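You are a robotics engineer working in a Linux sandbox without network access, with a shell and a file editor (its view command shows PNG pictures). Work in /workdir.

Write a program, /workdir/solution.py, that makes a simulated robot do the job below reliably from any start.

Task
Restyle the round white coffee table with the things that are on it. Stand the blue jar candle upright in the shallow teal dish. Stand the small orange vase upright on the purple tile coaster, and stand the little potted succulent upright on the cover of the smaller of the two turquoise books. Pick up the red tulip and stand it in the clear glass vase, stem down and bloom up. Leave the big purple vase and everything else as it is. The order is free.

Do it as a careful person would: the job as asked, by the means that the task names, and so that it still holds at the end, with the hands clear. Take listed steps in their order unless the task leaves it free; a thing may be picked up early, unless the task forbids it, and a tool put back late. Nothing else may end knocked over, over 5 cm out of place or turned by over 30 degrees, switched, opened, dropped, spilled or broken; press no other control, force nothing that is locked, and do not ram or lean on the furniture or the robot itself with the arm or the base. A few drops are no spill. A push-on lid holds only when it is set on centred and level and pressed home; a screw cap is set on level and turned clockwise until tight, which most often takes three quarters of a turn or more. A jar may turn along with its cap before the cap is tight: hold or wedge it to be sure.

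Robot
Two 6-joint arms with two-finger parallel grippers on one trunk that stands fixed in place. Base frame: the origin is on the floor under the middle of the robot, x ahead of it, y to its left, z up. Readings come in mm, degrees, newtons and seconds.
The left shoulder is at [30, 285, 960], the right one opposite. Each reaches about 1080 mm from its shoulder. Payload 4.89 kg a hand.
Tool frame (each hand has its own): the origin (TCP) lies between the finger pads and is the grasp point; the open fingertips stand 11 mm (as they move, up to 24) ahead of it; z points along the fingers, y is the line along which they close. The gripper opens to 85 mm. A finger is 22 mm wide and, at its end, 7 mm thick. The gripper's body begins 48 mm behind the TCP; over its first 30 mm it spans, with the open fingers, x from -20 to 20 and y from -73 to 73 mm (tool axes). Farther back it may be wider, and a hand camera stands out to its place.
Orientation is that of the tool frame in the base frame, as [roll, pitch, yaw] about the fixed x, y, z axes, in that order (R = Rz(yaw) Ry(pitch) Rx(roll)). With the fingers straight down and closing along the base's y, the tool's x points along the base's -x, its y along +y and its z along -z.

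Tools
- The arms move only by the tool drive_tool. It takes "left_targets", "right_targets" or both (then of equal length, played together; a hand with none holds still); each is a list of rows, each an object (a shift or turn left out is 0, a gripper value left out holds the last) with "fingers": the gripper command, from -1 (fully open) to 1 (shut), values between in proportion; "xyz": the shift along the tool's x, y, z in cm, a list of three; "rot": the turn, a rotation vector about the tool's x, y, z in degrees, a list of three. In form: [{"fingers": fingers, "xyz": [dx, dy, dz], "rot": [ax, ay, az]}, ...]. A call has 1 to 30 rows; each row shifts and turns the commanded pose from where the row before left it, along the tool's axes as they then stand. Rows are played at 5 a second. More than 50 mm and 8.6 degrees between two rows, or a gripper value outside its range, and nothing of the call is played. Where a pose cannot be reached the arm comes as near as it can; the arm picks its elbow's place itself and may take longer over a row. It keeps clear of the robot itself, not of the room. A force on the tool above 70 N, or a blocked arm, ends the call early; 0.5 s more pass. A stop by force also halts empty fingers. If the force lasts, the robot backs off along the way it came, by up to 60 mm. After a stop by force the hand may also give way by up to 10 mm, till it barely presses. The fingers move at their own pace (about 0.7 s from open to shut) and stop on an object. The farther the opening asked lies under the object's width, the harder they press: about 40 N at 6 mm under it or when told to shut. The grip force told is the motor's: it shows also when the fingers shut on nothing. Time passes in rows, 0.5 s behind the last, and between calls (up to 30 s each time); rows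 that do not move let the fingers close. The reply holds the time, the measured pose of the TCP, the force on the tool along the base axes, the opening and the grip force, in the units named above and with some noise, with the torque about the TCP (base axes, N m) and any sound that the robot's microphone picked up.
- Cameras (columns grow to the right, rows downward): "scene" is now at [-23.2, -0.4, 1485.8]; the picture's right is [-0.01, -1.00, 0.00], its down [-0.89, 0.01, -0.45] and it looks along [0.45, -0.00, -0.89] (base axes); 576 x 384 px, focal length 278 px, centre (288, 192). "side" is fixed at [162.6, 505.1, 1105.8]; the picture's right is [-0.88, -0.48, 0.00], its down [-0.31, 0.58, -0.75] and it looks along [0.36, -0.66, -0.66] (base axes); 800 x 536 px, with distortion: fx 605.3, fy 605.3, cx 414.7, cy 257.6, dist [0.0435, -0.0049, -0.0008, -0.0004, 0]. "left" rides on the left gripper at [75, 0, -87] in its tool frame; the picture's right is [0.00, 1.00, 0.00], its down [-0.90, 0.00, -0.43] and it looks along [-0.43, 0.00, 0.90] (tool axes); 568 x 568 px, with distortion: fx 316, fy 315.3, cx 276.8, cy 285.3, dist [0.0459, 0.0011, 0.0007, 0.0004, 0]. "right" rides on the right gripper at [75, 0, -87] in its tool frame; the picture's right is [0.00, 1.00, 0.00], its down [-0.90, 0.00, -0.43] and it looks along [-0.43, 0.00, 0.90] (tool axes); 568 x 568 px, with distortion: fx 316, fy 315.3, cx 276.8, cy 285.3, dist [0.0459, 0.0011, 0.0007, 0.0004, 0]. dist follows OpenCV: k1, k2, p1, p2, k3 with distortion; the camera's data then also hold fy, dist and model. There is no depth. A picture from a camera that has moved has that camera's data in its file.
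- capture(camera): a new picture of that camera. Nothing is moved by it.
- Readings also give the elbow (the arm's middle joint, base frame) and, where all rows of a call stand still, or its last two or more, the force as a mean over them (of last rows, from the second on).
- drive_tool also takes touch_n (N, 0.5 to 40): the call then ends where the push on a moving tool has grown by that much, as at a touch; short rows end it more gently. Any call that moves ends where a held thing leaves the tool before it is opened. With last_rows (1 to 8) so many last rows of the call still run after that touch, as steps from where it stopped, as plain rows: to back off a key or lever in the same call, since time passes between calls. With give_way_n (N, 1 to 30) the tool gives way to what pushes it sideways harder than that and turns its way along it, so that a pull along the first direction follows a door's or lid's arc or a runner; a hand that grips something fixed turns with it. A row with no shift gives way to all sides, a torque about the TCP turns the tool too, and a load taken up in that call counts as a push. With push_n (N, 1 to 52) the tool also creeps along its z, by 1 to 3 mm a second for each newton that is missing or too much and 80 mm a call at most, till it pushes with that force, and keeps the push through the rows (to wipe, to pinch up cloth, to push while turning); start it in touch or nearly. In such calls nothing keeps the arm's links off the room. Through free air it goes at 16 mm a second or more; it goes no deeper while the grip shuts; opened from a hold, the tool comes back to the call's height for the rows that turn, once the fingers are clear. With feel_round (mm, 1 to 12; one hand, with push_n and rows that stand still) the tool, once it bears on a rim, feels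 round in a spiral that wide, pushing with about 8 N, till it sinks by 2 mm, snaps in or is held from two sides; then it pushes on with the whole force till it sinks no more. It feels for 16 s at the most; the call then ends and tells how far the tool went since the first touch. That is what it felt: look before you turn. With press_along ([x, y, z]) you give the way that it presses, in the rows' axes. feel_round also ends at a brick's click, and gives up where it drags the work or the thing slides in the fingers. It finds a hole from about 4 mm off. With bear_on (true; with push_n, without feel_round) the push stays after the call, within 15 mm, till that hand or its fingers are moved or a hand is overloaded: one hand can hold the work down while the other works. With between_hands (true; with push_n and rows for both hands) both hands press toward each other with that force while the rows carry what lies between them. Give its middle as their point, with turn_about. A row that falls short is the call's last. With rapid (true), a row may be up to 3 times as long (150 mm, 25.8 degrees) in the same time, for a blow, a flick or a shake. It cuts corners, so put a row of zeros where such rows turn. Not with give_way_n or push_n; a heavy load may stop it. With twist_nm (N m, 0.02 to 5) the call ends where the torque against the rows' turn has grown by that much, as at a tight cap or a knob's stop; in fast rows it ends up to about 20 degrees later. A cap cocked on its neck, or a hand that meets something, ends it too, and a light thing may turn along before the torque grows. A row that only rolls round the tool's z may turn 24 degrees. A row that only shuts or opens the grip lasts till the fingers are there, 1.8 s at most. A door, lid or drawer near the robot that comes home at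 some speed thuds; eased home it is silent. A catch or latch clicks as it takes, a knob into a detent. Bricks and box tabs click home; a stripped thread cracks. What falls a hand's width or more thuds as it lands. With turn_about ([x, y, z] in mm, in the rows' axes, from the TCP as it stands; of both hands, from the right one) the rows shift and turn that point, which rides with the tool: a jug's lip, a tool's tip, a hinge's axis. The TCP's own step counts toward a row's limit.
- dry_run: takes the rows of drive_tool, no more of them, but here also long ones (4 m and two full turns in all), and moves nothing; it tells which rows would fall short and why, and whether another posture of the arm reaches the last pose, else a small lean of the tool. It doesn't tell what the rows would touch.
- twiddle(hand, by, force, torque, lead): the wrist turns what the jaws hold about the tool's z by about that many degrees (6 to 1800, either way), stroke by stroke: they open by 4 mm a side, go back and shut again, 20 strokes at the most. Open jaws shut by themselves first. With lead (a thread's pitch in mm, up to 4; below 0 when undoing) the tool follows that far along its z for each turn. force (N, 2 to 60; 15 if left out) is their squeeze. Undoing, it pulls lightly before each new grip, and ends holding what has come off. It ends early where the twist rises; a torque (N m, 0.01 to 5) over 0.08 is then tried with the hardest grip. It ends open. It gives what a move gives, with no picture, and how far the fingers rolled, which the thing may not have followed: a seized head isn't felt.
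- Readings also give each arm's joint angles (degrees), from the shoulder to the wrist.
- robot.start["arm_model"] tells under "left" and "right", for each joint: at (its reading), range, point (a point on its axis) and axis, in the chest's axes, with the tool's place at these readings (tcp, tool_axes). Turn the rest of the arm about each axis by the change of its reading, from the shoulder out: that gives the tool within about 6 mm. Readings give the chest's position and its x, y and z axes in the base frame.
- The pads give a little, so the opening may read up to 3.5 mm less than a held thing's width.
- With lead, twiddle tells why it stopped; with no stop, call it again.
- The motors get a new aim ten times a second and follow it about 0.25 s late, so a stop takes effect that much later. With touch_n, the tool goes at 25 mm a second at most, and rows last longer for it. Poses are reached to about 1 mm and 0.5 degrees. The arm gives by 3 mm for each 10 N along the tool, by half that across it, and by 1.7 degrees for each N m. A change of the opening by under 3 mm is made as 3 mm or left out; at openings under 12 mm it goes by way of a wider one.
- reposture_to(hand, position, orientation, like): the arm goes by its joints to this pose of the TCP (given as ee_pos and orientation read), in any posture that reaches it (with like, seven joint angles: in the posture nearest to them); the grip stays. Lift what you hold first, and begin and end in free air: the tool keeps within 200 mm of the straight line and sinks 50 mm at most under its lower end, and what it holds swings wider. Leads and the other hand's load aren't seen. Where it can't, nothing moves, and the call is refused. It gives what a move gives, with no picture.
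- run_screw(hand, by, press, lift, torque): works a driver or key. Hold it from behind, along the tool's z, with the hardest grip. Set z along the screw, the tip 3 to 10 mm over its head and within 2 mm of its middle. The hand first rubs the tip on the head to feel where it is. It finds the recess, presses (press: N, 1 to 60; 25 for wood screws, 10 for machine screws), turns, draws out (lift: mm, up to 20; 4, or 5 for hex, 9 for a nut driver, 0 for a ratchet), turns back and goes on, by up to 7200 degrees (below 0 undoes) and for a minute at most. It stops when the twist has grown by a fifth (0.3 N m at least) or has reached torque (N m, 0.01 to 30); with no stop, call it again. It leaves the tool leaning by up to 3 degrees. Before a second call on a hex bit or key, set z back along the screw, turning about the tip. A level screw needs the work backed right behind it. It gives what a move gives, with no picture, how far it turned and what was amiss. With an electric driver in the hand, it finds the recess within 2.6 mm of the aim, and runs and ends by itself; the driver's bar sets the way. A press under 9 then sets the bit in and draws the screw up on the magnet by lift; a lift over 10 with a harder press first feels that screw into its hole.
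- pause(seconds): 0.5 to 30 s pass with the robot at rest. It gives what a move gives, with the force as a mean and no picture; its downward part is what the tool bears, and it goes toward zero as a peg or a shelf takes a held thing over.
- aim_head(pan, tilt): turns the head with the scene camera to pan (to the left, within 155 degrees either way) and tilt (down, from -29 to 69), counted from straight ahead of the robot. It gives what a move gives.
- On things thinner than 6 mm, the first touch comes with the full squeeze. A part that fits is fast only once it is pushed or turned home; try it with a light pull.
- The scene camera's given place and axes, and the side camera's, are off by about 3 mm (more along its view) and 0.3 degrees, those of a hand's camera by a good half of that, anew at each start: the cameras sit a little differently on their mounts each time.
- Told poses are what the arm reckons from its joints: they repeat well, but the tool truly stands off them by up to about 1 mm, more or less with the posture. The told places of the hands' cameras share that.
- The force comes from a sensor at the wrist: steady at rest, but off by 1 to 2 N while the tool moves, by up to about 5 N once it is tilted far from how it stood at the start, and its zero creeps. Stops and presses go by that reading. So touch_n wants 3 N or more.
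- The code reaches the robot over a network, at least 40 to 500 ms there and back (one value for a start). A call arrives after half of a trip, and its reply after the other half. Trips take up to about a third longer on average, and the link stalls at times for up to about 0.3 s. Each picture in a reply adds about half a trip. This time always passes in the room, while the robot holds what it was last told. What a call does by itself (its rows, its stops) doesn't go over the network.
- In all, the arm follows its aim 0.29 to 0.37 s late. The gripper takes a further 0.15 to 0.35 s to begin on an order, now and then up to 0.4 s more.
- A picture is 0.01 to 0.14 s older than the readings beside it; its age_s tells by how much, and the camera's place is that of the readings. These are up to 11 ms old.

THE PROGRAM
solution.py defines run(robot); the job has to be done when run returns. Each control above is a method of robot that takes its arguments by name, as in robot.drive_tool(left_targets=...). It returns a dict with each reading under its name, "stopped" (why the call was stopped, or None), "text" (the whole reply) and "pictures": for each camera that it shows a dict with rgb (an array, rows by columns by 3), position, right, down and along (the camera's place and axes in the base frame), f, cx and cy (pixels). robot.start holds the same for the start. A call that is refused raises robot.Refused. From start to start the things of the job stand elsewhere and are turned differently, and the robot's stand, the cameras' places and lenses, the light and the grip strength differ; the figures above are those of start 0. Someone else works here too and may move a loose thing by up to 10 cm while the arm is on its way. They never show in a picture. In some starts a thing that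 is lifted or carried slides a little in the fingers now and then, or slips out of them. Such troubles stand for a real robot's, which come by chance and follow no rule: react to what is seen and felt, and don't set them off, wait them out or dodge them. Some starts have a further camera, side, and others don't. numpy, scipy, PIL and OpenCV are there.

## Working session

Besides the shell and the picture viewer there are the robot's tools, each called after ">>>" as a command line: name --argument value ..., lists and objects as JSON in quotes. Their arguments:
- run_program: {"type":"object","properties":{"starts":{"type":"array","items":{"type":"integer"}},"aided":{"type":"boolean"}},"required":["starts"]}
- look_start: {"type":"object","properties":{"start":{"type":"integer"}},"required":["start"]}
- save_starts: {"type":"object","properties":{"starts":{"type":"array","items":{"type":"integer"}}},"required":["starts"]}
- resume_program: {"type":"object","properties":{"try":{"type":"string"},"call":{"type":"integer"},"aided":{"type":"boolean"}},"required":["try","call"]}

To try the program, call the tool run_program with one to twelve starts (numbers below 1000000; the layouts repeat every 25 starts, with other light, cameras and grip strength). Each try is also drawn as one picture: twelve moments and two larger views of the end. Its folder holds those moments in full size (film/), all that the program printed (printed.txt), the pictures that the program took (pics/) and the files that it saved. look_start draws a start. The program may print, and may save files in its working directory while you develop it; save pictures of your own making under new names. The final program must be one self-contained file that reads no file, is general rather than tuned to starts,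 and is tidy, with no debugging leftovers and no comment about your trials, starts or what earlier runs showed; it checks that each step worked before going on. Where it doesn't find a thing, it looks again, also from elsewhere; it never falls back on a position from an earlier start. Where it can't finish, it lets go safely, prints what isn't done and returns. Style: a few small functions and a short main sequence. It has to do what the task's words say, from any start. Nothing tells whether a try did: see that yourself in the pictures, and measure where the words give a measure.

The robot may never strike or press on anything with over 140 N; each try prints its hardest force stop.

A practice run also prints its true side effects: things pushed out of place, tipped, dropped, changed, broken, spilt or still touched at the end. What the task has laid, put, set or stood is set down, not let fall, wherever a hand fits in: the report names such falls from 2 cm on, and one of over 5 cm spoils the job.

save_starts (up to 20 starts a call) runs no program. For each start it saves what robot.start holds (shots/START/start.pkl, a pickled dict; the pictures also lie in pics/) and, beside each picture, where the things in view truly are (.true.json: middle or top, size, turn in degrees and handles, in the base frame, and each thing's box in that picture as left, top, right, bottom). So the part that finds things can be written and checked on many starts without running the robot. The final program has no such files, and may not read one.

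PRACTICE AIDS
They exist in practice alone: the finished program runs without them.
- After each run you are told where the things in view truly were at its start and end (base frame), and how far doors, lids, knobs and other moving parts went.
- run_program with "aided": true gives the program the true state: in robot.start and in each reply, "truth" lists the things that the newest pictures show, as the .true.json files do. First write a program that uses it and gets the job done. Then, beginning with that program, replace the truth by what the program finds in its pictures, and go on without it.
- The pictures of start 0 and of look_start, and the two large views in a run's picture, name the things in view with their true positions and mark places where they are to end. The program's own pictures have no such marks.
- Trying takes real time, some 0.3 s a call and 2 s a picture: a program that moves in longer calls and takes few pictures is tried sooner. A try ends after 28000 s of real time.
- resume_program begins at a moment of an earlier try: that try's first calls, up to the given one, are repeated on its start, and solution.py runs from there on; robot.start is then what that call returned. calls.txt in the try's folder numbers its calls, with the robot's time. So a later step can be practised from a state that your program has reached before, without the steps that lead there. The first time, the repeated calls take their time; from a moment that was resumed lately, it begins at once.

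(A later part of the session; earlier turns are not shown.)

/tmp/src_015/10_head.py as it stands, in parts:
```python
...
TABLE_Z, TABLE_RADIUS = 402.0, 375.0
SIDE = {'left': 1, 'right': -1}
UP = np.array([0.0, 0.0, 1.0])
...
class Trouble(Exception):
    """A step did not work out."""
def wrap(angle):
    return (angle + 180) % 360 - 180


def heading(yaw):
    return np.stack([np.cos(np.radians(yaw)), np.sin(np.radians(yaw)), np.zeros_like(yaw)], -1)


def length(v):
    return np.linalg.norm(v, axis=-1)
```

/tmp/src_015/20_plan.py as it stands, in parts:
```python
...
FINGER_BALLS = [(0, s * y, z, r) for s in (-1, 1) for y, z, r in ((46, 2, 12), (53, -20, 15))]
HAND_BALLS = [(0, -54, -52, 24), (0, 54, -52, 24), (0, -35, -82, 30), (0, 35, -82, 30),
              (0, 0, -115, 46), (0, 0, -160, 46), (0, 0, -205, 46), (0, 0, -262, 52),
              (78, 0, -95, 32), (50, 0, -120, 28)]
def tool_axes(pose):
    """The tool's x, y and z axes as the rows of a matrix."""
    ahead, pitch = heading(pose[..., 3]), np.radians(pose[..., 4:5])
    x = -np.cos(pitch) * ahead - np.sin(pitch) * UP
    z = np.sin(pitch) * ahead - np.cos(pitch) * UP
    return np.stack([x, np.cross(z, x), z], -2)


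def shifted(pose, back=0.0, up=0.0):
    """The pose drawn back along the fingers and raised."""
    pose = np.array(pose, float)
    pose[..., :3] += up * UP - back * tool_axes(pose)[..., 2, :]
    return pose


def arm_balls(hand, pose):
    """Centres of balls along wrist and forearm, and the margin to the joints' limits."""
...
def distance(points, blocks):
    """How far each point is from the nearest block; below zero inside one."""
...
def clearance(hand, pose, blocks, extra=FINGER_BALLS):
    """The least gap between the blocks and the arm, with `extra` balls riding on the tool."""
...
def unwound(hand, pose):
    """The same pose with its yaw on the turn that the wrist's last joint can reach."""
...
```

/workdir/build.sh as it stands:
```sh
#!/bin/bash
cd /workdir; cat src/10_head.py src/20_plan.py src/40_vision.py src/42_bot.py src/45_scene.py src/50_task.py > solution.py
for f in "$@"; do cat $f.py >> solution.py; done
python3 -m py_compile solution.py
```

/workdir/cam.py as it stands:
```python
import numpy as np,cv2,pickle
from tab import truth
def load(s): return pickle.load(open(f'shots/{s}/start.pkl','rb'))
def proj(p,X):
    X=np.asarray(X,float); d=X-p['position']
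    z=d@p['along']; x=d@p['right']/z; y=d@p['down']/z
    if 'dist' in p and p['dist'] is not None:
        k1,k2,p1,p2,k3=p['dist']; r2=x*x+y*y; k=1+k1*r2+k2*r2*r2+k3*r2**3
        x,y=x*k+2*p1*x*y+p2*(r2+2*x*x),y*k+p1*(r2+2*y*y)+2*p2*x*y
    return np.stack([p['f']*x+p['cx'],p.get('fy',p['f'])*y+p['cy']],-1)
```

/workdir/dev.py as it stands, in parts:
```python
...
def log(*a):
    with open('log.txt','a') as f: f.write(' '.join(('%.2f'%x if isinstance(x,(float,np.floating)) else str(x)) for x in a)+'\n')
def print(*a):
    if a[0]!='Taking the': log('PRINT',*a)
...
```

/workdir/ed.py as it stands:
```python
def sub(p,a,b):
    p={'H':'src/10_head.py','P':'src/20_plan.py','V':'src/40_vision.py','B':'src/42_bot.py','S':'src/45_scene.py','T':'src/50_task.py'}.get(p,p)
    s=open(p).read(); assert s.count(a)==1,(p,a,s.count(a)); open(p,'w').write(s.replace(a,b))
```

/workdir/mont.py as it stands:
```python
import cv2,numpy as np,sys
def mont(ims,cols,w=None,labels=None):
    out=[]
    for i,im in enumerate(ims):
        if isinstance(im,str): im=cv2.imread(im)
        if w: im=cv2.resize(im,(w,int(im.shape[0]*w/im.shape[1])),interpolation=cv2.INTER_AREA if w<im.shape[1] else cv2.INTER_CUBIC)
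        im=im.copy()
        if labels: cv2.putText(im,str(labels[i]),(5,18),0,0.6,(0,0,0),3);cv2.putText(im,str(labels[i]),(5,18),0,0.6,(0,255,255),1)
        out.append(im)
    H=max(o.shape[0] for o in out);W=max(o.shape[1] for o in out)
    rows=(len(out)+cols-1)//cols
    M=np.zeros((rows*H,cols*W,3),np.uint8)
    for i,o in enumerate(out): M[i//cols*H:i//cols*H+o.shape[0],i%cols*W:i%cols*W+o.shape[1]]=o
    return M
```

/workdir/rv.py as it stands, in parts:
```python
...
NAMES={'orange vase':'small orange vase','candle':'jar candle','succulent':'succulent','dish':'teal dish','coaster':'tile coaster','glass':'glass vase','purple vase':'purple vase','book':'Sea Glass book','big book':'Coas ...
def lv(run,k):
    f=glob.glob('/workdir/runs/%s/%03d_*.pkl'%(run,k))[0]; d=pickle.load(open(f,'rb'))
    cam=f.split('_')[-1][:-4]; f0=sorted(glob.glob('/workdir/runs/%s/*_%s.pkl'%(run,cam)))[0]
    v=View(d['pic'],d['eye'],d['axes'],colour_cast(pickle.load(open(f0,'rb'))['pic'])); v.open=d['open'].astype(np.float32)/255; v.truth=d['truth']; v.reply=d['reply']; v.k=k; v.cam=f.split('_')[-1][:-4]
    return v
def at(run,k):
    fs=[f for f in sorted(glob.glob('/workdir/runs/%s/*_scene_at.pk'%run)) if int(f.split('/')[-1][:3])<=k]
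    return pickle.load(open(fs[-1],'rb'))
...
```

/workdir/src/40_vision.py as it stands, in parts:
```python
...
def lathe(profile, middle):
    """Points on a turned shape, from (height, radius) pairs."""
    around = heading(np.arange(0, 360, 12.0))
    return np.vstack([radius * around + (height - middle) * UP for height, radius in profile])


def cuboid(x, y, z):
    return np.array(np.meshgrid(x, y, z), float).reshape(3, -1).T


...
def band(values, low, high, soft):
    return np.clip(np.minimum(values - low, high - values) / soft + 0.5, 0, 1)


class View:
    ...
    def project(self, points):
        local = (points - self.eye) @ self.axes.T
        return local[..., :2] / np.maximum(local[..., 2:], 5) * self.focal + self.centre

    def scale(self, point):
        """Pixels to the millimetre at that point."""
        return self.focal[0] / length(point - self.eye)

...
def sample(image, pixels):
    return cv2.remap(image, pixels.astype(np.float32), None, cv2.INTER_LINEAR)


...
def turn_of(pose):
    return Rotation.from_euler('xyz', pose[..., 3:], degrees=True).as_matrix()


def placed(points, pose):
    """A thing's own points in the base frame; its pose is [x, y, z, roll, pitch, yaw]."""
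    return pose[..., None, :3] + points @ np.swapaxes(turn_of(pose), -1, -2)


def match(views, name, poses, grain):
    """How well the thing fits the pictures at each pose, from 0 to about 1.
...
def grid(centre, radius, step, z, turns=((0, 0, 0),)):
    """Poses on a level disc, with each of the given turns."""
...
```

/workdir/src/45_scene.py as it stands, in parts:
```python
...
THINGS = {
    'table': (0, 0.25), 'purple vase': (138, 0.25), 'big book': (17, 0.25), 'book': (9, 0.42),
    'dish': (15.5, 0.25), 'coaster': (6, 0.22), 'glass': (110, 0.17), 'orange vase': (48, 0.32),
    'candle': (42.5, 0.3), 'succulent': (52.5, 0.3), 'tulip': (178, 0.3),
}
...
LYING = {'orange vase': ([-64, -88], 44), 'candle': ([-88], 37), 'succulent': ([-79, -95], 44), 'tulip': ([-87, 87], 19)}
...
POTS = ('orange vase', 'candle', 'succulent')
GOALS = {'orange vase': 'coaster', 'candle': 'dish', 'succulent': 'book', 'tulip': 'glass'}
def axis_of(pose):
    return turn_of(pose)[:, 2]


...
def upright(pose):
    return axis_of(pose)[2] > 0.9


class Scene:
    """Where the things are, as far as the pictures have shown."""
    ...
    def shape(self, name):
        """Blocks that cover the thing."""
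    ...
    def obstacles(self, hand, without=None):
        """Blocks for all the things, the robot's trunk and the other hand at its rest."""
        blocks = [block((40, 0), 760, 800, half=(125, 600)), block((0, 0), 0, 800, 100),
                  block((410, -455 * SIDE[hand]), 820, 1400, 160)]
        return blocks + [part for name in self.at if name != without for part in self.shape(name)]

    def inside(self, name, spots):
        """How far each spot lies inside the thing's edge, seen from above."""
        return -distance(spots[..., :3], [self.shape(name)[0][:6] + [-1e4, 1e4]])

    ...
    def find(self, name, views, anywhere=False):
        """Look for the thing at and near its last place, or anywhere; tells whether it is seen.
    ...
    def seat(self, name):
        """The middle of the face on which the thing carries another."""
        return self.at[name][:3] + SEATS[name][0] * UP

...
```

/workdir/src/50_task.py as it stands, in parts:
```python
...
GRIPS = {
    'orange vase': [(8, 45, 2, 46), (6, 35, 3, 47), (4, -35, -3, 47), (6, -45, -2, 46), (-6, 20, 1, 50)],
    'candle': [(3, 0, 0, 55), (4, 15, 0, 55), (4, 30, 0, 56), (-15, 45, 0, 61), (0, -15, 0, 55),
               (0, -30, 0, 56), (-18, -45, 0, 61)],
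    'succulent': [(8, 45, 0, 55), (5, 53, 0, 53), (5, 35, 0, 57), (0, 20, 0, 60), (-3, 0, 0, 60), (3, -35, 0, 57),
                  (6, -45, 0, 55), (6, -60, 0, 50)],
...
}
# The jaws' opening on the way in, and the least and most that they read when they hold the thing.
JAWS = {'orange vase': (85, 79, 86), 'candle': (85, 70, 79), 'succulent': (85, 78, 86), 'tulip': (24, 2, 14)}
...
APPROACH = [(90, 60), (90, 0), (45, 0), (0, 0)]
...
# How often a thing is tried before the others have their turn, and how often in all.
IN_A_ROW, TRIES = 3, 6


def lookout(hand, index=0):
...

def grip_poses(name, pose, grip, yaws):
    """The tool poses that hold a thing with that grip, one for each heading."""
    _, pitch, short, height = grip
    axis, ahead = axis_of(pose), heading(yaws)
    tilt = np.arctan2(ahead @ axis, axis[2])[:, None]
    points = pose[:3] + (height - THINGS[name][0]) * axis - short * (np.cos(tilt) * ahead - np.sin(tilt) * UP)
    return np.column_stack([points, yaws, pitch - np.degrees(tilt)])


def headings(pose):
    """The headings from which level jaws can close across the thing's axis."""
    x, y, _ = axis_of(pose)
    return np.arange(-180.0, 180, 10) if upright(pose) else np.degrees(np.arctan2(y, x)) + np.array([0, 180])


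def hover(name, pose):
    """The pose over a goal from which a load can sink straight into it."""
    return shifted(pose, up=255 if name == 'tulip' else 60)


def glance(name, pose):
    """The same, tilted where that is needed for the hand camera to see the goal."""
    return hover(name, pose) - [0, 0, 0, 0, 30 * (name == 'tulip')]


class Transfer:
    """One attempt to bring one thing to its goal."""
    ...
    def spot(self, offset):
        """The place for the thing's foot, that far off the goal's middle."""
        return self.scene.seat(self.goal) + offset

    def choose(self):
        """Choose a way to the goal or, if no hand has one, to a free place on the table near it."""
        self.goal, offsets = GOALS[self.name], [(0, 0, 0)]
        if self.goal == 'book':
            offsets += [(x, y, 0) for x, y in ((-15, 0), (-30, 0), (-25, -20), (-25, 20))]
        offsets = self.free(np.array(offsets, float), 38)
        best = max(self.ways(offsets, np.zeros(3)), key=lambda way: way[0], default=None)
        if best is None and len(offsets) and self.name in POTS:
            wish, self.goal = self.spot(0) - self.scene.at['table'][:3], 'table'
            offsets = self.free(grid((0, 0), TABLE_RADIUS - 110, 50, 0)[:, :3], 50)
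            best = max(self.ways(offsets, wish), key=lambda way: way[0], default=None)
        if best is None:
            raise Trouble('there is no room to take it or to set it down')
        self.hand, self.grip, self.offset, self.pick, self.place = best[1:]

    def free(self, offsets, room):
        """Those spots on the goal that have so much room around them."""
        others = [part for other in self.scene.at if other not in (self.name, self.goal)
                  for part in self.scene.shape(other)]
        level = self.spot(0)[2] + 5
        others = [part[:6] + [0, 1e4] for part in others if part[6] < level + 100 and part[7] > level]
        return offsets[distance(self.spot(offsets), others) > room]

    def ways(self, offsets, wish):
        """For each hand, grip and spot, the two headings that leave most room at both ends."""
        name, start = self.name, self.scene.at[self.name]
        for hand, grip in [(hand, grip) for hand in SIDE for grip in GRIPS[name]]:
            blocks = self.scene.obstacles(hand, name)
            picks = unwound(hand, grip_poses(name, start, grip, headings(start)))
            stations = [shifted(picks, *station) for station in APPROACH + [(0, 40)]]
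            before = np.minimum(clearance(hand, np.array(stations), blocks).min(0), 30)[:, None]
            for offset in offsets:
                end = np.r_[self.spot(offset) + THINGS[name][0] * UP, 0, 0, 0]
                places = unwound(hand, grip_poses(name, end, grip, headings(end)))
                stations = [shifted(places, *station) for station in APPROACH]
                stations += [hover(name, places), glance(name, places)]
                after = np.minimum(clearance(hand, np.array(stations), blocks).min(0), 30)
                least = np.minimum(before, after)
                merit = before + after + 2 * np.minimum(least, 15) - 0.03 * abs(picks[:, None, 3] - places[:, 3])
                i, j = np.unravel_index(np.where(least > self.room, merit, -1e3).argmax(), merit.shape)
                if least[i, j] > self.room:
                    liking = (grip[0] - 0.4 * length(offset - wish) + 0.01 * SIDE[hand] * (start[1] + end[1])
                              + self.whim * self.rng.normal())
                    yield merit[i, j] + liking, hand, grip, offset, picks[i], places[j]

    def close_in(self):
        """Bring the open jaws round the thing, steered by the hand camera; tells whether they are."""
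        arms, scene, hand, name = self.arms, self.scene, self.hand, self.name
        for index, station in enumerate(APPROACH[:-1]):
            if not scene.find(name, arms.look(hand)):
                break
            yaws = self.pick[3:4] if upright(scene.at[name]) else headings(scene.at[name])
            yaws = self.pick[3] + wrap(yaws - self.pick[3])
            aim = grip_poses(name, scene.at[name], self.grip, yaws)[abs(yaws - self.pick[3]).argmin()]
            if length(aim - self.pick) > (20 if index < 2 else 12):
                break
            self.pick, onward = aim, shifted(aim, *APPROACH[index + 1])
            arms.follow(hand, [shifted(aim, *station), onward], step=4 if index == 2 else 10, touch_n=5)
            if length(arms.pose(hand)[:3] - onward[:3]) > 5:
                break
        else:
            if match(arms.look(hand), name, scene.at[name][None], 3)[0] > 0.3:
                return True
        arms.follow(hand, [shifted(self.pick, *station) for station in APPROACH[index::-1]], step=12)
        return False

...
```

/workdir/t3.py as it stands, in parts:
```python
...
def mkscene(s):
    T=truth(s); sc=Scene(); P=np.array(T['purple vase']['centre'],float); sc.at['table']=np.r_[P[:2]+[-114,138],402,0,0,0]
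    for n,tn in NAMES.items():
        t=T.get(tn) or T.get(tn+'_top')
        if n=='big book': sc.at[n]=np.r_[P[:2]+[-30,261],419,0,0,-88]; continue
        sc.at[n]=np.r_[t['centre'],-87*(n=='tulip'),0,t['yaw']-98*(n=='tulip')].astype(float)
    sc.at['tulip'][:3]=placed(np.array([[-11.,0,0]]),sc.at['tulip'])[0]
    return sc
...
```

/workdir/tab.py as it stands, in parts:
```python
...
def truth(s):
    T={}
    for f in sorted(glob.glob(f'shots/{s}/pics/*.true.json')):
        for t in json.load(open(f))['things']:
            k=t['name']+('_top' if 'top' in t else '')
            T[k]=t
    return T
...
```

View /workdir/v/ly1.png

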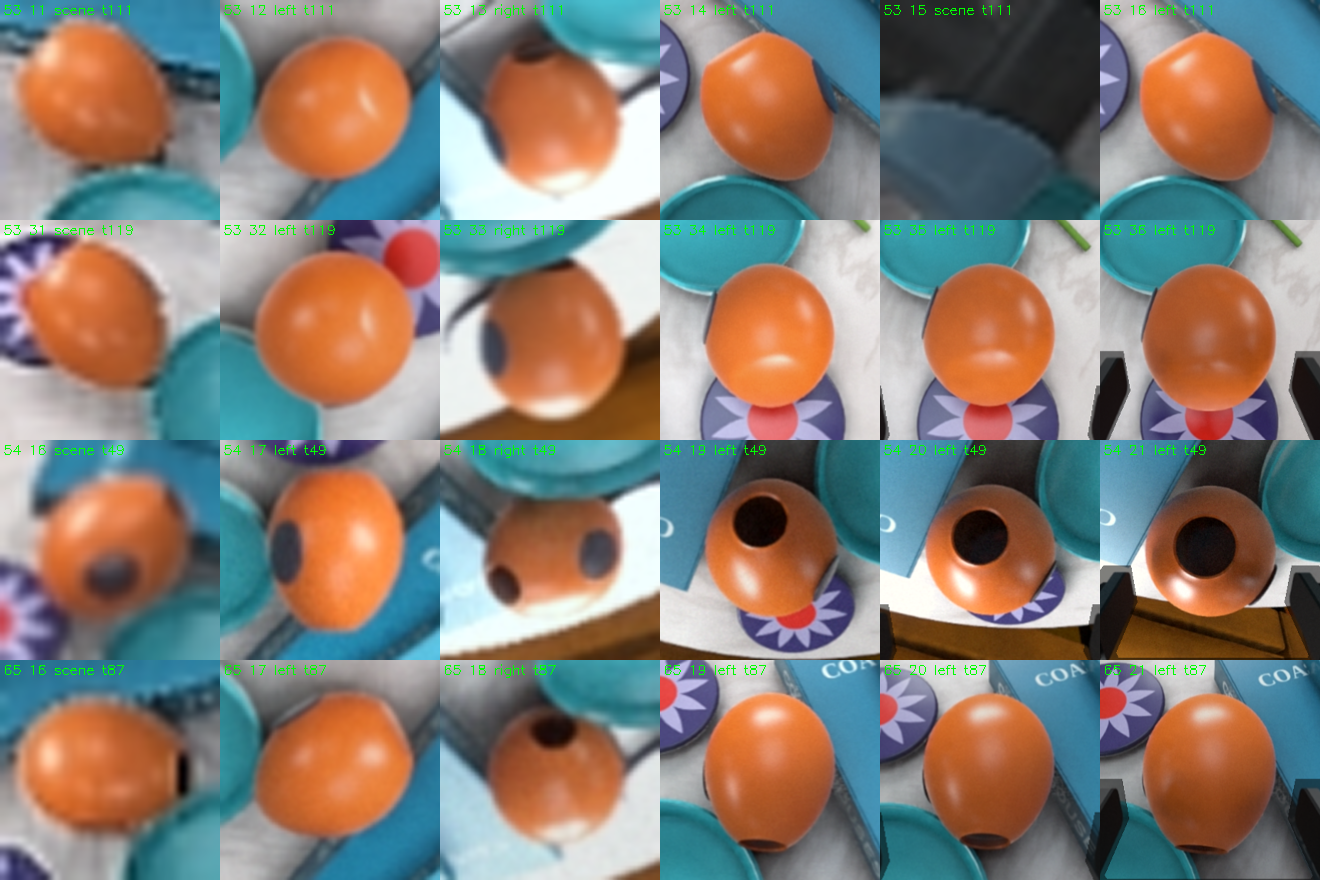

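```bash
cd /workdir && cat > t9.py <<'E'
# planning for a pot that lies on its side somewhere near its way
from t3 import *
from collections import Counter
import pickle
part=int(sys.argv[1]); rng=np.random.default_rng(part); R={}; W=Counter()
def why(sc,name):
    best=(-1e9,'')
    for hand in SIDE:
      for g in GRIPS[name]:
        for q in unwound(hand,grip_poses(name,sc.at[name],g,headings(sc.at[name]))):
            w=[]
            for a in APPROACH+[(0,40)]:
                r=shifted(q,*a); balls=np.array(HAND_BALLS+FINGER_BALLS,float); arm,m=arm_balls(hand,r)
                pts=np.vstack([r[:3]+balls[:,:3]@tool_axes(r),arm]); rad=np.r_[balls[:,3],[56]*8]; w.append((m,'joint'))
                for n in sc.at:
                    if n!=name: d=distance(pts,sc.shape(n))-rad; i=d.argmin(); w.append((d.min(),'%s/%s'%(n[:5],'body' if i<8 else 'cam' if i<10 else 'finger' if i<14 else 'arm')))
            best=max(best,min(w))
    return best
for s in range(part,25,2):
    sc=mkscene(s)
    for n in POTS:
        p0=sc.at[n].copy(); g=sc.seat(GOALS[n])
        for k in range(4):
            for _ in range(200):
                f=rng.uniform(.1,1); xy=p0[:2]*(1-f)+g[:2]*f+heading(np.array(rng.uniform(0,360)))[:2]*rng.uniform(30,120)
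                tilt=rng.choice({'orange vase':[-64,-88,-111],'candle':[-88],'succulent':[-79]}[n])
                sc.at[n]=p=np.r_[xy,402+LYING[n][1],tilt,0,rng.uniform(0,360)]
                pts=placed(np.outer([-12,0,12],UP)*(n!='orange vase'),p)
                B=[b[:6]+[0,1e4] for o in sc.at if o not in (n,'table','coaster') for b in sc.shape(o) if b[6]<470]
                gap=(distance(pts,B)-LYING[n][1]).min()
                if gap>2 and sc.inside('table',pts).min()>20: break
            res='FAIL'
            for tr in (0,2,5):
                t=Transfer(None,sc,n,tr)
                try: t.choose(); res='try%d%s'%(tr,' relay'*(t.goal=='table')); break
                except Trouble: pass
            R.setdefault(n,[]).append(res)
            if res=='FAIL': w=why(sc,n); W[n[:4]+':'+('place' if w[0]>-7.5 else w[1])]+=1
        sc.at[n]=np.r_[sc.seat(GOALS[n])+THINGS[n][0]*UP,0,0,0]
for n in R: print(n,dict(Counter(R[n])))
print(sorted(W.items()))
E
./build.sh; (time python3 t9.py 0) 2>&1 | grep -v '^$\|user\|sys' & python3 t9.py 1; wait; for n in 'orange vase' candle succulent tulip; do echo $n slips $(for d in runs/01[0-5]_* runs/020_*; do awk -v n="$n" '/^CHOOSE/{c=$0} /slipped out/{if(index(c,n))print}' $d/log.txt; done 2>/dev/null| wc -l); done
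```

```text
orange vase {'try0': 38, 'FAIL': 13, 'try5': 1}
candle {'FAIL': 26, 'try0': 22, 'try5': 3, 'try2': 1}
succulent {'FAIL': 36, 'try0': 12, 'try0 relay': 1, 'try2': 1, 'try5': 2}
[('cand:big b/finger', 1), ('cand:glass/arm', 4), ('cand:glass/body', 8), ('cand:joint', 2), ('cand:purpl/arm', 7), ('cand:purpl/body', 4), ('oran:joint', 7), ('oran:table/arm', 5), ('oran:tulip/arm', 1), ('succ:book/body', 1), ('succ:glass/arm', 6), ('succ:glass/body', 5), ('succ:glass/cam', 3), ('succ:purpl/arm', 8), ('succ:purpl/body', 13)]
real	1m58.220s
orange vase {'FAIL': 9, 'try0': 38, 'try2': 1}
candle {'try0': 20, 'FAIL': 26, 'try5': 2}
succulent {'FAIL': 39, 'try0 relay': 1, 'try0': 6, 'try2': 1, 'try5': 1}
[('cand:big b/finger', 1), ('cand:glass/arm', 3), ('cand:glass/body', 7), ('cand:purpl/arm', 7), ('cand:purpl/body', 7), ('cand:succu/arm', 1), ('oran:glass/arm', 1), ('oran:joint', 4), ('oran:purpl/body', 1), ('oran:table/arm', 3), ('succ:glass/arm', 5), ('succ:glass/body', 9), ('succ:glass/cam', 2), ('succ:joint', 3), ('succ:purpl/arm', 7), ('succ:purpl/body', 12), ('succ:purpl/finger', 1)]
orange vase slips 1
candle slips 3
succulent slips 1
tulip slips 0
```

```bash
cd /workdir && cp -r src /tmp/src_020 && python3 - <<'E'
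from ed import sub
sub('T',"""(6, -45, -2, 46), (-6, 20, 1, 50)],""","""(6, -45, -2, 46), (-6, 20, 1, 50),
                    (-10, -60, -1, 44), (-20, -75, 0, 43)],""")
sub('T',"""(-18, -45, 0, 61)],""","""(-18, -45, 0, 61), (-22, -60, 0, 61), (-25, -75, 0, 58), (-30, -87, 0, 60)],""")
sub('T',"""(6, -60, 0, 50)],""","""(6, -60, 0, 50), (-15, -72, 0, 52), (-25, -84, 0, 55)],""")
E
./build.sh; (time python3 t9.py 0) 2>&1 | grep -v '^$\|user\|sys' & python3 t9.py 1; wait
```

```text
orange vase {'try0': 45, 'try2': 1, 'try5': 1, 'FAIL': 1}
candle {'try0': 30, 'FAIL': 15, 'try5': 3}
succulent {'FAIL': 32, 'try0 relay': 3, 'try0': 6, 'try5 relay': 2, 'try2': 3, 'try5': 1, 'try2 relay': 1}
[('cand:big b/finger', 1), ('cand:glass/body', 3), ('cand:glass/cam', 4), ('cand:place', 5), ('cand:purpl/cam', 1), ('cand:tulip/finger', 1), ('oran:purpl/body', 1), ('succ:glass/arm', 2), ('succ:glass/body', 1), ('succ:glass/cam', 8), ('succ:joint', 1), ('succ:place', 2), ('succ:purpl/arm', 2), ('succ:purpl/body', 6), ('succ:purpl/cam', 10)]
orange vase {'try0': 48, 'FAIL': 2, 'try5': 2}
candle {'FAIL': 18, 'try0': 29, 'try5': 4, 'try0 relay': 1}
succulent {'FAIL': 30, 'try0': 13, 'try5': 3, 'try5 relay': 3, 'try2': 2, 'try0 relay': 1}
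[('cand:big b/finger', 1), ('cand:dish/finger', 1), ('cand:glass/body', 1), ('cand:glass/cam', 4), ('cand:place', 9), ('cand:purpl/body', 1), ('cand:purpl/cam', 1), ('oran:joint', 2), ('succ:book/body', 1), ('succ:glass/arm', 2), ('succ:glass/body', 2), ('succ:glass/cam', 3), ('succ:purpl/arm', 4), ('succ:purpl/body', 7), ('succ:purpl/cam', 11)]
real	2m2.542s
```

```bash
cd /workdir && cp /tmp/src_020/50_task.py src/ && python3 - <<'E'
from ed import sub
sub('T',"""# The jaws' opening on the way in""","""# A thing that has tipped over can also be taken at pitches of 60, 75, 90, 105 and 120, at these heights.
STEEP = {'orange vase': (44, 43, 43, 43, 43), 'candle': (61, 58, 58, 40, 28), 'succulent': (50, 52, 55, 45, 33)}
# The jaws' opening on the way in""")
s=open('src/50_task.py').read()
a=s.index("def grip_poses("); b=s.index("def hover(")
s=s[:a]+'''def grips(name, pose):
    steep = zip(range(60, 121, 15), () if upright(pose) else STEEP.get(name, ()))
    return GRIPS[name] + [(-pitch / 3, way * pitch, 0, height) for pitch, height in steep for way in (-1, 1)]


def stance(pose, grip):
    """The headings from which level jaws can close across a thing's axis, and its lean toward them."""
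    (x, y, z), way = axis_of(pose), np.copysign(1, grip[1])
    if z > 0.98:
        return COMPASS, 0.0
    return np.degrees([np.arctan2(way * y, way * x)]), way * np.degrees(np.arccos(z))


def grip_poses(name, middle, grip, yaws, lean):
    """The tool poses that hold a thing with that grip, one for each heading toward which it may lean."""
    _, pitch, short, height = grip
    ahead, cos, sin = heading(yaws), np.cos(np.radians(lean)), np.sin(np.radians(lean))
    points = middle + (height - THINGS[name][0]) * (cos * UP + sin * ahead) - short * (cos * ahead - sin * UP)
    return np.column_stack([points, yaws, np.full(len(yaws), pitch - lean)])


'''+s[b:]
a=s.index("    def choose("); b=s.index("    def free(")
s=s[:a]+'''    def choose(self):
        """Choose a way to the goal or, if no hand has one, to a free place on the table near it."""
        self.goal, offsets = GOALS[self.name], [(0, 0, 0)]
        if self.goal == 'book':
            offsets += [(x, y, 0) for x, y in ((-15, 0), (-30, 0), (-25, -20), (-25, 20))]
        offsets = self.free(np.array(offsets, float), 38)
        ways = list(self.ways(offsets, np.zeros(3)))
        if len(offsets) and not ways and self.name in POTS:
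            wish, self.goal = self.spot(0) - self.scene.at['table'][:3], 'table'
            offsets = self.free(grid((0, 0), TABLE_RADIUS - 110, 50, 0)[:, :3], 50)
            ways = list(self.ways(offsets, wish)) or list(self.ways(offsets, (-120, 120, 0), lying=True))
        if not ways:
            raise Trouble('there is no room to take it or to set it down')
        self.hand, self.grip, self.offset, self.pick, self.place = max(ways, key=lambda way: way[0])[1:]

'''+s[b:]
a=s.index("    def ways("); b=s.index("                stations = [shifted(places")
s=s[:a]+'''    def ways(self, offsets, wish, lying=False):
        """For each hand, grip and spot, the two headings that leave most room at both ends."""
        name, start = self.name, self.scene.at[self.name]
        for hand, grip in [(hand, grip) for hand in SIDE for grip in grips(name, start)]:
            blocks, (yaws, lean) = self.scene.obstacles(hand, name), stance(start, grip)
            picks = unwound(hand, grip_poses(name, start[:3], grip, yaws, lean))
            stations = [shifted(picks, *station) for station in APPROACH + [(0, 40)]]
            before = np.minimum(clearance(hand, np.array(stations), blocks).min(0), 30)[:, None]
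            for offset in offsets if before.max() > self.room else []:
                end = self.spot(offset) + (LYING[name][1] if lying else THINGS[name][0]) * UP
                places = unwound(hand, grip_poses(name, end, grip, COMPASS, lean * lying))
'''+s[b:]
open('src/50_task.py','w').write(s)
sub('T',"""            yaws = self.pick[3:4] if upright(scene.at[name]) else headings(scene.at[name])
            yaws = self.pick[3] + wrap(yaws - self.pick[3])
            aim = grip_poses(name, scene.at[name], self.grip, yaws)[abs(yaws - self.pick[3]).argmin()]
""","""            yaws, lean = stance(scene.at[name], self.grip)
            turns = wrap(yaws - self.pick[3])
            aim = grip_poses(name, scene.at[name][:3], self.grip, self.pick[3] + turns, lean)[abs(turns).argmin()]
""")
sub('T',"""IN_A_ROW, TRIES = 3, 6
""","""IN_A_ROW, TRIES = 3, 6
COMPASS = np.arange(-180.0, 180, 10)
""")
E
cat > t9.py <<'E'
# planning for a pot that lies on its side somewhere near its way; follows relays
from t3 import *
from collections import Counter
part=int(sys.argv[1]); rng=np.random.default_rng(part); R={}; W=Counter()
def why(sc,name):
    best=(-1e9,'')
    for hand in SIDE:
      for g in grips(name,sc.at[name]):
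        for q in unwound(hand,grip_poses(name,sc.at[name][:3],g,*stance(sc.at[name],g))):
            w=[]
            for a in APPROACH+[(0,40)]:
                r=shifted(q,*a); balls=np.array(HAND_BALLS+FINGER_BALLS,float); arm,m=arm_balls(hand,r)
                pts=np.vstack([r[:3]+balls[:,:3]@tool_axes(r),arm]); rad=np.r_[balls[:,3],[56]*8]; w.append((m,'joint'))
                for n in sc.at:
                    if n!=name: d=distance(pts,sc.shape(n))-rad; i=d.argmin(); w.append((d.min(),'%s/%s'%(n[:5],'body' if i<8 else 'cam' if i<10 else 'finger' if i<14 else 'arm')))
            best=max(best,min(w))
    return best
for s in range(part,25,2):
    sc=mkscene(s)
    for n in POTS:
        p0=sc.at[n].copy(); g=sc.seat(GOALS[n])
        for k in range(4 if n in (sys.argv[2:] or POTS) else 0):
            for _ in range(200):
                f=rng.uniform(.1,1); xy=p0[:2]*(1-f)+g[:2]*f+heading(np.array(rng.uniform(0,360)))[:2]*rng.uniform(30,120)
                tilt=rng.choice({'orange vase':[-64,-88,-111],'candle':[-88],'succulent':[-79]}[n])
                sc.at[n]=p=np.r_[xy,402+LYING[n][1],tilt,0,rng.uniform(0,360)]
                pts=placed(np.outer([-12,0,12],UP)*(n!='orange vase'),p)
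                B=[b[:6]+[0,1e4] for o in sc.at if o not in (n,'table','coaster') for b in sc.shape(o) if b[6]<470]
                gap=(distance(pts,B)-LYING[n][1]).min()
                if gap>2 and sc.inside('table',pts).min()>20: break
            res=''
            for tr in range(1,6):
                t=Transfer(None,sc,n,tr)
                try: t.choose()
                except Trouble: continue
                if t.goal!='table': res+='G'; break
                lean=t.grip[1]-t.place[4]; res+='L' if abs(lean)>1 else 'U'
                sc.at[n]=np.r_[t.spot(t.offset)+(LYING[n][1] if abs(lean)>1 else THINGS[n][0])*UP,-lean,0,t.place[3]-90]
            R.setdefault(n,[]).append(res or 'FAIL')
            if not res: w=why(sc,n); W[n[:4]+':'+('place' if w[0]>-7.5 else w[1])]+=1
        sc.at[n]=np.r_[sc.seat(GOALS[n])+THINGS[n][0]*UP,0,0,0]
for n in R: print(n,dict(Counter(R[n])))
print(sorted(W.items()))
E
./build.sh; (time python3 t9.py 0) 2>&1 | grep -v '^$\|user\|sys' & python3 t9.py 1; wait
```

```text
orange vase {'G': 49, 'LLLLL': 2, 'LG': 1}
candle {'LG': 15, 'G': 30, 'LLLLL': 1, 'FAIL': 2, 'LLLLG': 1, 'LLG': 3}
succulent {'FAIL': 23, 'G': 17, 'LG': 6, 'LUG': 2, 'U': 1, 'UG': 2, 'LLLG': 1}
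[('cand:big b/finger', 1), ('cand:dish/finger', 1), ('succ:book/body', 1), ('succ:glass/arm', 3), ('succ:glass/body', 3), ('succ:glass/cam', 8), ('succ:joint', 1), ('succ:purpl/arm', 2), ('succ:purpl/body', 5)]
real	0m55.455s
orange vase {'G': 46, 'LG': 1, 'LLLLL': 1}
candle {'G': 31, 'LG': 8, 'L': 1, 'LLG': 2, 'FAIL': 2, 'LLLLL': 3, 'LLLG': 1}
succulent {'FAIL': 26, 'UG': 4, 'G': 9, 'LG': 8, 'LUG': 1}
[('cand:glass/finger', 1), ('cand:tulip/finger', 1), ('succ:glass/arm', 4), ('succ:glass/body', 2), ('succ:glass/cam', 8), ('succ:purpl/arm', 1), ('succ:purpl/body', 5), ('succ:purpl/cam', 5), ('succ:purpl/finger', 1)]
```

```bash
cd /workdir && python3 - <<'E'
from ed import sub
sub('T',"""                stations = [shifted(places, *station) for station in APPROACH]
                stations += [hover(name, places), glance(name, places)]
""","""                stations = [hover(name, places), glance(name, places)]
                # Where it is laid down there has to be room for the grip that will stand it up, too.
                for pitch in (places[0, 4], -np.sign(lean) * 40)[:1 + lying]:
                    stations += [shifted(places * [1, 1, 1, 1, 0] + [0, 0, 0, 0, pitch], *at) for at in APPROACH]
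""")
E
./build.sh; (time python3 t9.py 0 candle 'orange vase') 2>&1 | grep -v '^$\|user\|sys' & python3 t9.py 1 candle 'orange vase'; wait
```

```text
orange vase {'G': 51, 'LG': 1}
candle {'LG': 12, 'G': 40}
[]
real	0m15.658s
orange vase {'G': 46, 'LLG': 1, 'LG': 1}
candle {'G': 31, 'LG': 16, 'FAIL': 1}
[('cand:purpl/arm', 1)]
```

```bash
cd /workdir && cat > ly.py <<'E'
from rv import *
import re
C=[]
for d in sorted(glob.glob('runs/01[679]_*')+glob.glob('runs/02*')):
    run=d[5:]; seen=set()
    for k in [int(x) for x in re.findall(r'SURVEY t \S+ pic (\d+)',open(d+'/log.txt').read())]:
        T=pickle.load(open(glob.glob('%s/%03d_*.pkl'%(d,k))[0],'rb'))['truth']
        for n in POTS:
            t=T.get(NAMES[n])
            if t and t['tilt']>10 and t['centre'][2]>400 and (n,tuple(np.round(np.array(t['centre'])/8))) not in seen: seen.add((n,tuple(np.round(np.array(t['centre'])/8)))); C.append((run,k,n))
C=[c for c in C if c[2] in (sys.argv[2:] or POTS)]
for run,k,name in C[int(sys.argv[1])::2]:
    sc=Scene(); sc.at=at(run,k); was=sc.at[name].copy(); V=[lv(run,k-j) for j in (2,1,0)]; T=V[-1].truth[NAMES[name]]
    sc.at[name]=np.r_[np.array(T['centre'])+[40,30,50],0,0,0.]; sc.lifted.add(name); t0=time.time(); ok=sc.find(name,V,True); p=sc.at[name]
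    tilt=np.degrees(np.arccos(axis_of(p)[2]))
    print(run[1:3],run[-2:],k,name[:4],'tilt',T['tilt'],'fit %.0f'%tilt,'e',(p[:3]-T['centre']).round(),'s%.2f'%match(V,name,p[None],.7)[0],'yaw %.0f was %.0f'%(p[5]%360,was[5]%360),'%.0fs'%(time.time()-t0),'' if ok else 'NOT','<<<'*int(abs(tilt-T['tilt'])>9 or length(p[:3]-T['centre'])>8))
E
python3 ly.py 0 > /tmp/a & python3 ly.py 1 > /tmp/b; wait; cat /tmp/a /tmp/b | sort -k4,4 -s
```

```text
16 63 10 cand tilt 89 fit 88 e [-1.  2. -0.] s0.49 yaw 328 was 328 1s  
19 67 29 cand tilt 89 fit 88 e [-0.  1.  2.] s0.59 yaw 11 was 11 1s  
20 77 29 cand tilt 89 fit 88 e [-1.  1.  2.] s0.59 yaw 184 was 184 1s  
19 53 59 cand tilt 89 fit 88 e [0. 2. 3.] s0.51 yaw 195 was 195 1s  
19 64 39 cand tilt 68 fit 88 e [-1.  7.  5.] s0.49 yaw 18 was 293 1s  <<<
16 52 10 oran tilt 63 fit 64 e [-1.  1. -2.] s0.61 yaw 33 was 2 2s  
16 53 19 oran tilt 65 fit 64 e [0. 2. 2.] s0.60 yaw 23 was 20 2s  
17 53 10 oran tilt 87 fit 88 e [ 5. -3. -8.] s0.53 yaw 42 was 0 2s  <<<
17 53 45 oran tilt 87 fit 88 e [ 3. -4. -6.] s0.56 yaw 44 was 0 1s  
17 61 10 oran tilt 87 fit 88 e [ 0. -1.  2.] s0.62 yaw 166 was 153 1s  
19 53 13 oran tilt 111 fit 64 e [0. 4. 3.] s0.60 yaw 133 was 133 2s  <<<
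19 53 49 oran tilt 180 fit 64 e [-1.  2. 10.] s0.57 yaw 45 was 45 1s  <<<
19 53 123 oran tilt 111 fit 64 e [-4.  7.  9.] s0.61 yaw 20 was 20 1s  <<<
16 53 10 oran tilt 65 fit 64 e [0. 2. 0.] s0.59 yaw 21 was 0 2s  
16 61 10 oran tilt 65 fit 64 e [ 1. -3.  1.] s0.63 yaw 311 was 298 1s  
17 52 15 oran tilt 63 fit 64 e [-1.  2. -2.] s0.60 yaw 301 was 301 1s  
17 53 27 oran tilt 87 fit 88 e [ 3. -2. -4.] s0.58 yaw 39 was 0 1s  
17 53 58 oran tilt 87 fit 64 e [-1. -3.  4.] s0.55 yaw 54 was 0 1s  <<<
17 57 10 oran tilt 16 fit 0 e [-0. -1. -4.] s0.63 yaw 0 was 0 1s  <<<
17 67 10 oran tilt 65 fit 64 e [-1.  4.  1.] s0.59 yaw 254 was 252 1s  
19 53 33 oran tilt 119 fit 64 e [1. 6. 8.] s0.61 yaw 329 was 330 1s  <<<
19 54 18 oran tilt 49 fit 64 e [1. 4. 2.] s0.55 yaw 207 was 207 1s  <<<
19 57 13 oran tilt 63 fit 64 e [0. 1. 2.] s0.58 yaw 207 was 206 1s  
19 65 18 oran tilt 87 fit 88 e [-1.  3.  3.] s0.63 yaw 162 was 162 1s  
19 67 13 oran tilt 87 fit 88 e [1. 2. 0.] s0.62 yaw 193 was 193 1s  
17 54 27 succ tilt 79 fit 79 e [ 2. -2.  4.] s0.50 yaw 29 was 39 1s  
17 65 23 succ tilt 79 fit 79 e [-2.  2.  1.] s0.48 yaw 137 was 137 1s  
19 54 80 succ tilt 79 fit 79 e [2. 2. 2.] s0.58 yaw 55 was 56 1s  
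19 57 65 succ tilt 79 fit 79 e [2. 0. 3.] s0.51 yaw 229 was 229 1s  
19 64 60 succ tilt 79 fit 79 e [-1.  4.  4.] s0.52 yaw 154 was 154 1s  
19 65 70 succ tilt 79 fit 79 e [-2.  2.  2.] s0.60 yaw 129 was 128 1s  
17 64 23 succ tilt 95 fit 95 e [1. 2. 2.] s0.59 yaw 51 was 58 1s  
19 67 45 succ tilt 79 fit 79 e [ 5.  0. -2.] s0.43 yaw 196 was 196 1s  
```

```bash
cd /workdir && cat > v2.py <<'E'
from rv import *
out=[]
for d in sorted(glob.glob('runs/020_*')+glob.glob('runs/015_*')):
    run=d[5:]; o=[]
    for k in (1,2,3,5):
        v=lv(run,k); t=v.truth['small orange vase']; p=np.array(t['centre'],float)+47*UP
        px=v.project(p)
        if px.min()<5 or px.max()>560 or v.open[int(px[1]),int(px[0])]<.5: continue
        im=cv2.cvtColor(cv2.GaussianBlur(v.rgb,(0,0),.6),cv2.COLOR_RGB2HSV); x,y=px.round().astype(int); r=int(max(2,6*v.scale(p)))
        w=im[y-r:y+r+1,x-r:x+r+1].reshape(-1,3); h=w[np.argsort(w[:,2])[len(w)//8]]
        o.append('%s h%.0f s%.2f v%.2f'%(v.cam[0],wrap(h[0]),h[1],h[2]))
    print(run[-2:],' | '.join(o))
E
python3 v2.py
```

```text
50 s h6 s0.97 v0.20 | l h18 s0.92 v0.34 | r h12 s0.92 v0.25 | l h-140 s0.01 v0.67
51 s h3 s0.91 v0.16 | l h16 s0.97 v0.26 | r h16 s0.85 v0.29 | l h19 s0.74 v0.57
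55 s h9 s0.93 v0.29 | l h14 s0.93 v0.26 | r h15 s0.94 v0.38 | l h22 s0.94 v0.36
56 s h7 s0.97 v0.24 | l h12 s0.91 v0.21 | r h12 s0.90 v0.27 | l h19 s0.92 v0.41
58 s h12 s0.69 v0.34 | l h12 s0.88 v0.22 | r h17 s0.93 v0.26 | l h21 s0.91 v0.58
59 s h11 s0.91 v0.28 | l h17 s0.93 v0.32 | r h13 s0.73 v0.33 | l h18 s0.72 v0.61
60 s h10 s0.84 v0.24 | l h13 s0.99 v0.24 | r h16 s0.96 v0.27 | l h18 s0.78 v0.46
62 s h8 s0.75 v0.22 | l h14 s0.98 v0.22 | r h16 s0.93 v0.26 | l h18 s0.61 v0.66
66 s h16 s0.79 v0.35 | l h17 s0.95 v0.30 | r h16 s0.94 v0.40 | l h21 s0.85 v0.63
70 s h11 s0.92 v0.27 | l h19 s0.88 v0.39 | r h15 s0.93 v0.27 | l h21 s0.70 v0.53
72 s h9 s0.95 v0.22 | l h16 s0.90 v0.24 | r h18 s0.93 v0.24 | l h19 s0.91 v0.40
74 s h11 s0.71 v0.37 | l h16 s0.94 v0.23 | r h17 s0.93 v0.35 | l h17 s0.71 v0.48
77 s h13 s0.88 v0.34 | l h18 s0.96 v0.27 | r h14 s0.83 v0.33 | l h19 s0.71 v0.59
78 s h5 s0.75 v0.29 | l h16 s0.97 v0.26 | r h15 s0.86 v0.42 | l h18 s0.76 v0.56
79 s h12 s0.66 v0.27 | l h17 s0.98 v0.28 | r h14 s0.89 v0.32 | l h17 s0.58 v0.55
82 s h9 s0.99 v0.23 | l h16 s0.93 v0.32 | r h18 s0.91 v0.26 | l h19 s0.76 v0.57
86 s h4 s0.97 v0.24 | l h12 s0.99 v0.20 | r h15 s0.96 v0.28 | l h22 s0.92 v0.37
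88 s h9 s0.91 v0.29 | l h13 s0.92 v0.25 | r h14 s0.99 v0.24 | l h21 s0.92 v0.37
89 s h14 s0.91 v0.36 | l h16 s0.95 v0.26 | r h15 s0.96 v0.37 | l h5 s0.03 v0.68
90 s h12 s0.77 v0.34 | l h17 s0.99 v0.22 | r h16 s0.86 v0.36 | l h17 s0.74 v0.44
92 s h10 s0.99 v0.29 | l h16 s0.95 v0.34 | r h15 s0.97 v0.27 | l h17 s0.79 v0.51
93 s h8 s0.94 v0.22 | l h14 s0.98 v0.26 | r h15 s0.93 v0.35 | l h21 s0.85 v0.64
94 s h7 s0.92 v0.20 | l h15 s0.85 v0.22 | r h11 s1.00 v0.25 | l h18 s0.72 v0.56
96 s h6 s1.00 v0.20 | l h13 s0.87 v0.21 | r h17 s0.95 v0.39 | l h20 s0.83 v0.55
```

```bash
cd /workdir && python3 - <<'E'
from ed import sub
sub('V',"""# convex patch of that colour, 'dots' lie on the colour, and the outline of an 'edge' or a 'line'
# only has to show as a step or as a thin stroke.""","""# convex patch of that colour, a 'mouth' is such a patch that shows only from above, 'dots' lie on the
# colour, and the outline of an 'edge' or a 'line' only has to show as a step or as a thin stroke.""")
sub('V',"""('dots', 'brown', 0.3, cuboid([-4, 4], [-4, 4], [48]))],""","""('mouth', 'brown', 0.4, lathe([(96, 13)], 48))],""")
sub('V',"""            visible = trust * sample(view.open, pixels)
""","""            if kind == 'mouth':
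                facing = (axis_of(poses) * (view.eye - poses[:, :3])).sum(1) * scale / view.focal[0]
                evidence = 0.3 + band(facing, 0.35, 2, 0.4)[:, None] * (evidence - 0.3)
            visible = trust * sample(view.open, pixels)
""")
sub('V',"""def placed(points, pose):""","""def axis_of(pose):
    return turn_of(pose)[..., 2]


def placed(points, pose):""")
sub('S',"""def axis_of(pose):
    return turn_of(pose)[:, 2]


""","")
sub('S',"""LYING = {'orange vase': ([-64, -88], 44), 'candle': ([-88], 37), 'succulent': ([-79, -95], 44), 'tulip': ([-87, 87], 19)}""",
"""LYING = {'orange vase': ([-58, -88, -115], 44), 'candle': ([-65, -88], 37), 'succulent': ([-79, -95], 44),
         'tulip': ([-87, 87], 19)}""")
sub('S',"""np.diag([step / 2, step / 2, perch, 0, 0, 4 * (len(turns) > 1)]))""","""np.diag([step / 2, step / 2, perch, 1.5 * perch, 0, 4 * (len(turns) > 1)]))""")
E
python3 ly.py 0 > /tmp/a & python3 ly.py 1 > /tmp/b; wait; cat /tmp/a /tmp/b | sort -k4,4 -s
```

```text
16 63 10 cand tilt 89 fit 87 e [-0.  1. -0.] s0.49 yaw 327 was 328 1s  
19 67 29 cand tilt 89 fit 87 e [-0.  1.  2.] s0.59 yaw 12 was 11 1s  
20 77 29 cand tilt 89 fit 89 e [-1.  1.  2.] s0.59 yaw 184 was 184 1s  
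19 53 59 cand tilt 89 fit 87 e [0. 2. 3.] s0.51 yaw 195 was 195 1s  
19 64 39 cand tilt 68 fit 68 e [1. 2. 6.] s0.56 yaw 25 was 293 1s  
16 52 10 oran tilt 63 fit 64 e [-2.  1. -1.] s0.62 yaw 39 was 2 2s  
16 53 19 oran tilt 65 fit 160 e [ 1.  1. -1.] s0.61 yaw 238 was 20 2s  <<<
17 53 10 oran tilt 87 fit 88 e [-1.  0.  1.] s0.62 yaw 36 was 0 2s  
17 53 45 oran tilt 87 fit 89 e [-1.  0.  1.] s0.60 yaw 43 was 0 2s  
17 61 10 oran tilt 87 fit 85 e [ 0. -1.  2.] s0.64 yaw 170 was 153 2s  
19 53 13 oran tilt 111 fit 122 e [2. 4. 2.] s0.62 yaw 309 was 133 2s  <<<
19 53 49 oran tilt 180 fit 168 e [-2.  2. 11.] s0.65 yaw 196 was 45 2s  <<<
19 53 123 oran tilt 111 fit 111 e [-2.  3.  5.] s0.63 yaw 200 was 20 2s  
16 53 10 oran tilt 65 fit 64 e [-0.  2.  1.] s0.60 yaw 30 was 0 2s  
16 61 10 oran tilt 65 fit 67 e [ 1. -3.  2.] s0.64 yaw 310 was 298 2s  
17 52 15 oran tilt 63 fit 60 e [-1.  2. -1.] s0.62 yaw 304 was 301 2s  
17 53 27 oran tilt 87 fit 89 e [-0.  2.  3.] s0.63 yaw 38 was 0 2s  
17 53 58 oran tilt 87 fit 156 e [-2.  3.  4.] s0.61 yaw 340 was 0 2s  <<<
17 57 10 oran tilt 16 fit 0 e [-1. -1. -4.] s0.60 yaw 0 was 0 2s  <<<
17 67 10 oran tilt 65 fit 65 e [-1.  4.  1.] s0.61 yaw 254 was 252 2s  
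19 53 33 oran tilt 119 fit 120 e [4. 4. 2.] s0.61 yaw 292 was 330 2s  
19 54 18 oran tilt 49 fit 52 e [0. 4. 2.] s0.57 yaw 214 was 207 2s  
19 57 13 oran tilt 63 fit 65 e [0. 0. 2.] s0.59 yaw 209 was 206 2s  
19 65 18 oran tilt 87 fit 88 e [-1.  3.  3.] s0.64 yaw 157 was 162 2s  
19 67 13 oran tilt 87 fit 122 e [ 4.  1. -5.] s0.61 yaw 3 was 193 2s  <<<
17 54 27 succ tilt 79 fit 66 e [ 3.  4. -1.] s0.50 yaw 47 was 39 1s  <<<
17 65 23 succ tilt 79 fit 79 e [-2.  2.  1.] s0.48 yaw 137 was 137 1s  
19 54 80 succ tilt 79 fit 74 e [2. 3. 3.] s0.59 yaw 57 was 56 1s  
19 57 65 succ tilt 79 fit 79 e [3. 0. 2.] s0.51 yaw 229 was 229 1s  
19 64 60 succ tilt 79 fit 77 e [-1.  4.  5.] s0.52 yaw 153 was 154 1s  
19 65 70 succ tilt 79 fit 75 e [-3.  1.  4.] s0.60 yaw 127 was 128 1s  
17 64 23 succ tilt 95 fit 97 e [0. 2. 1.] s0.60 yaw 51 was 58 1s  
19 67 45 succ tilt 79 fit 71 e [5. 1. 1.] s0.44 yaw 197 was 196 1s  
```

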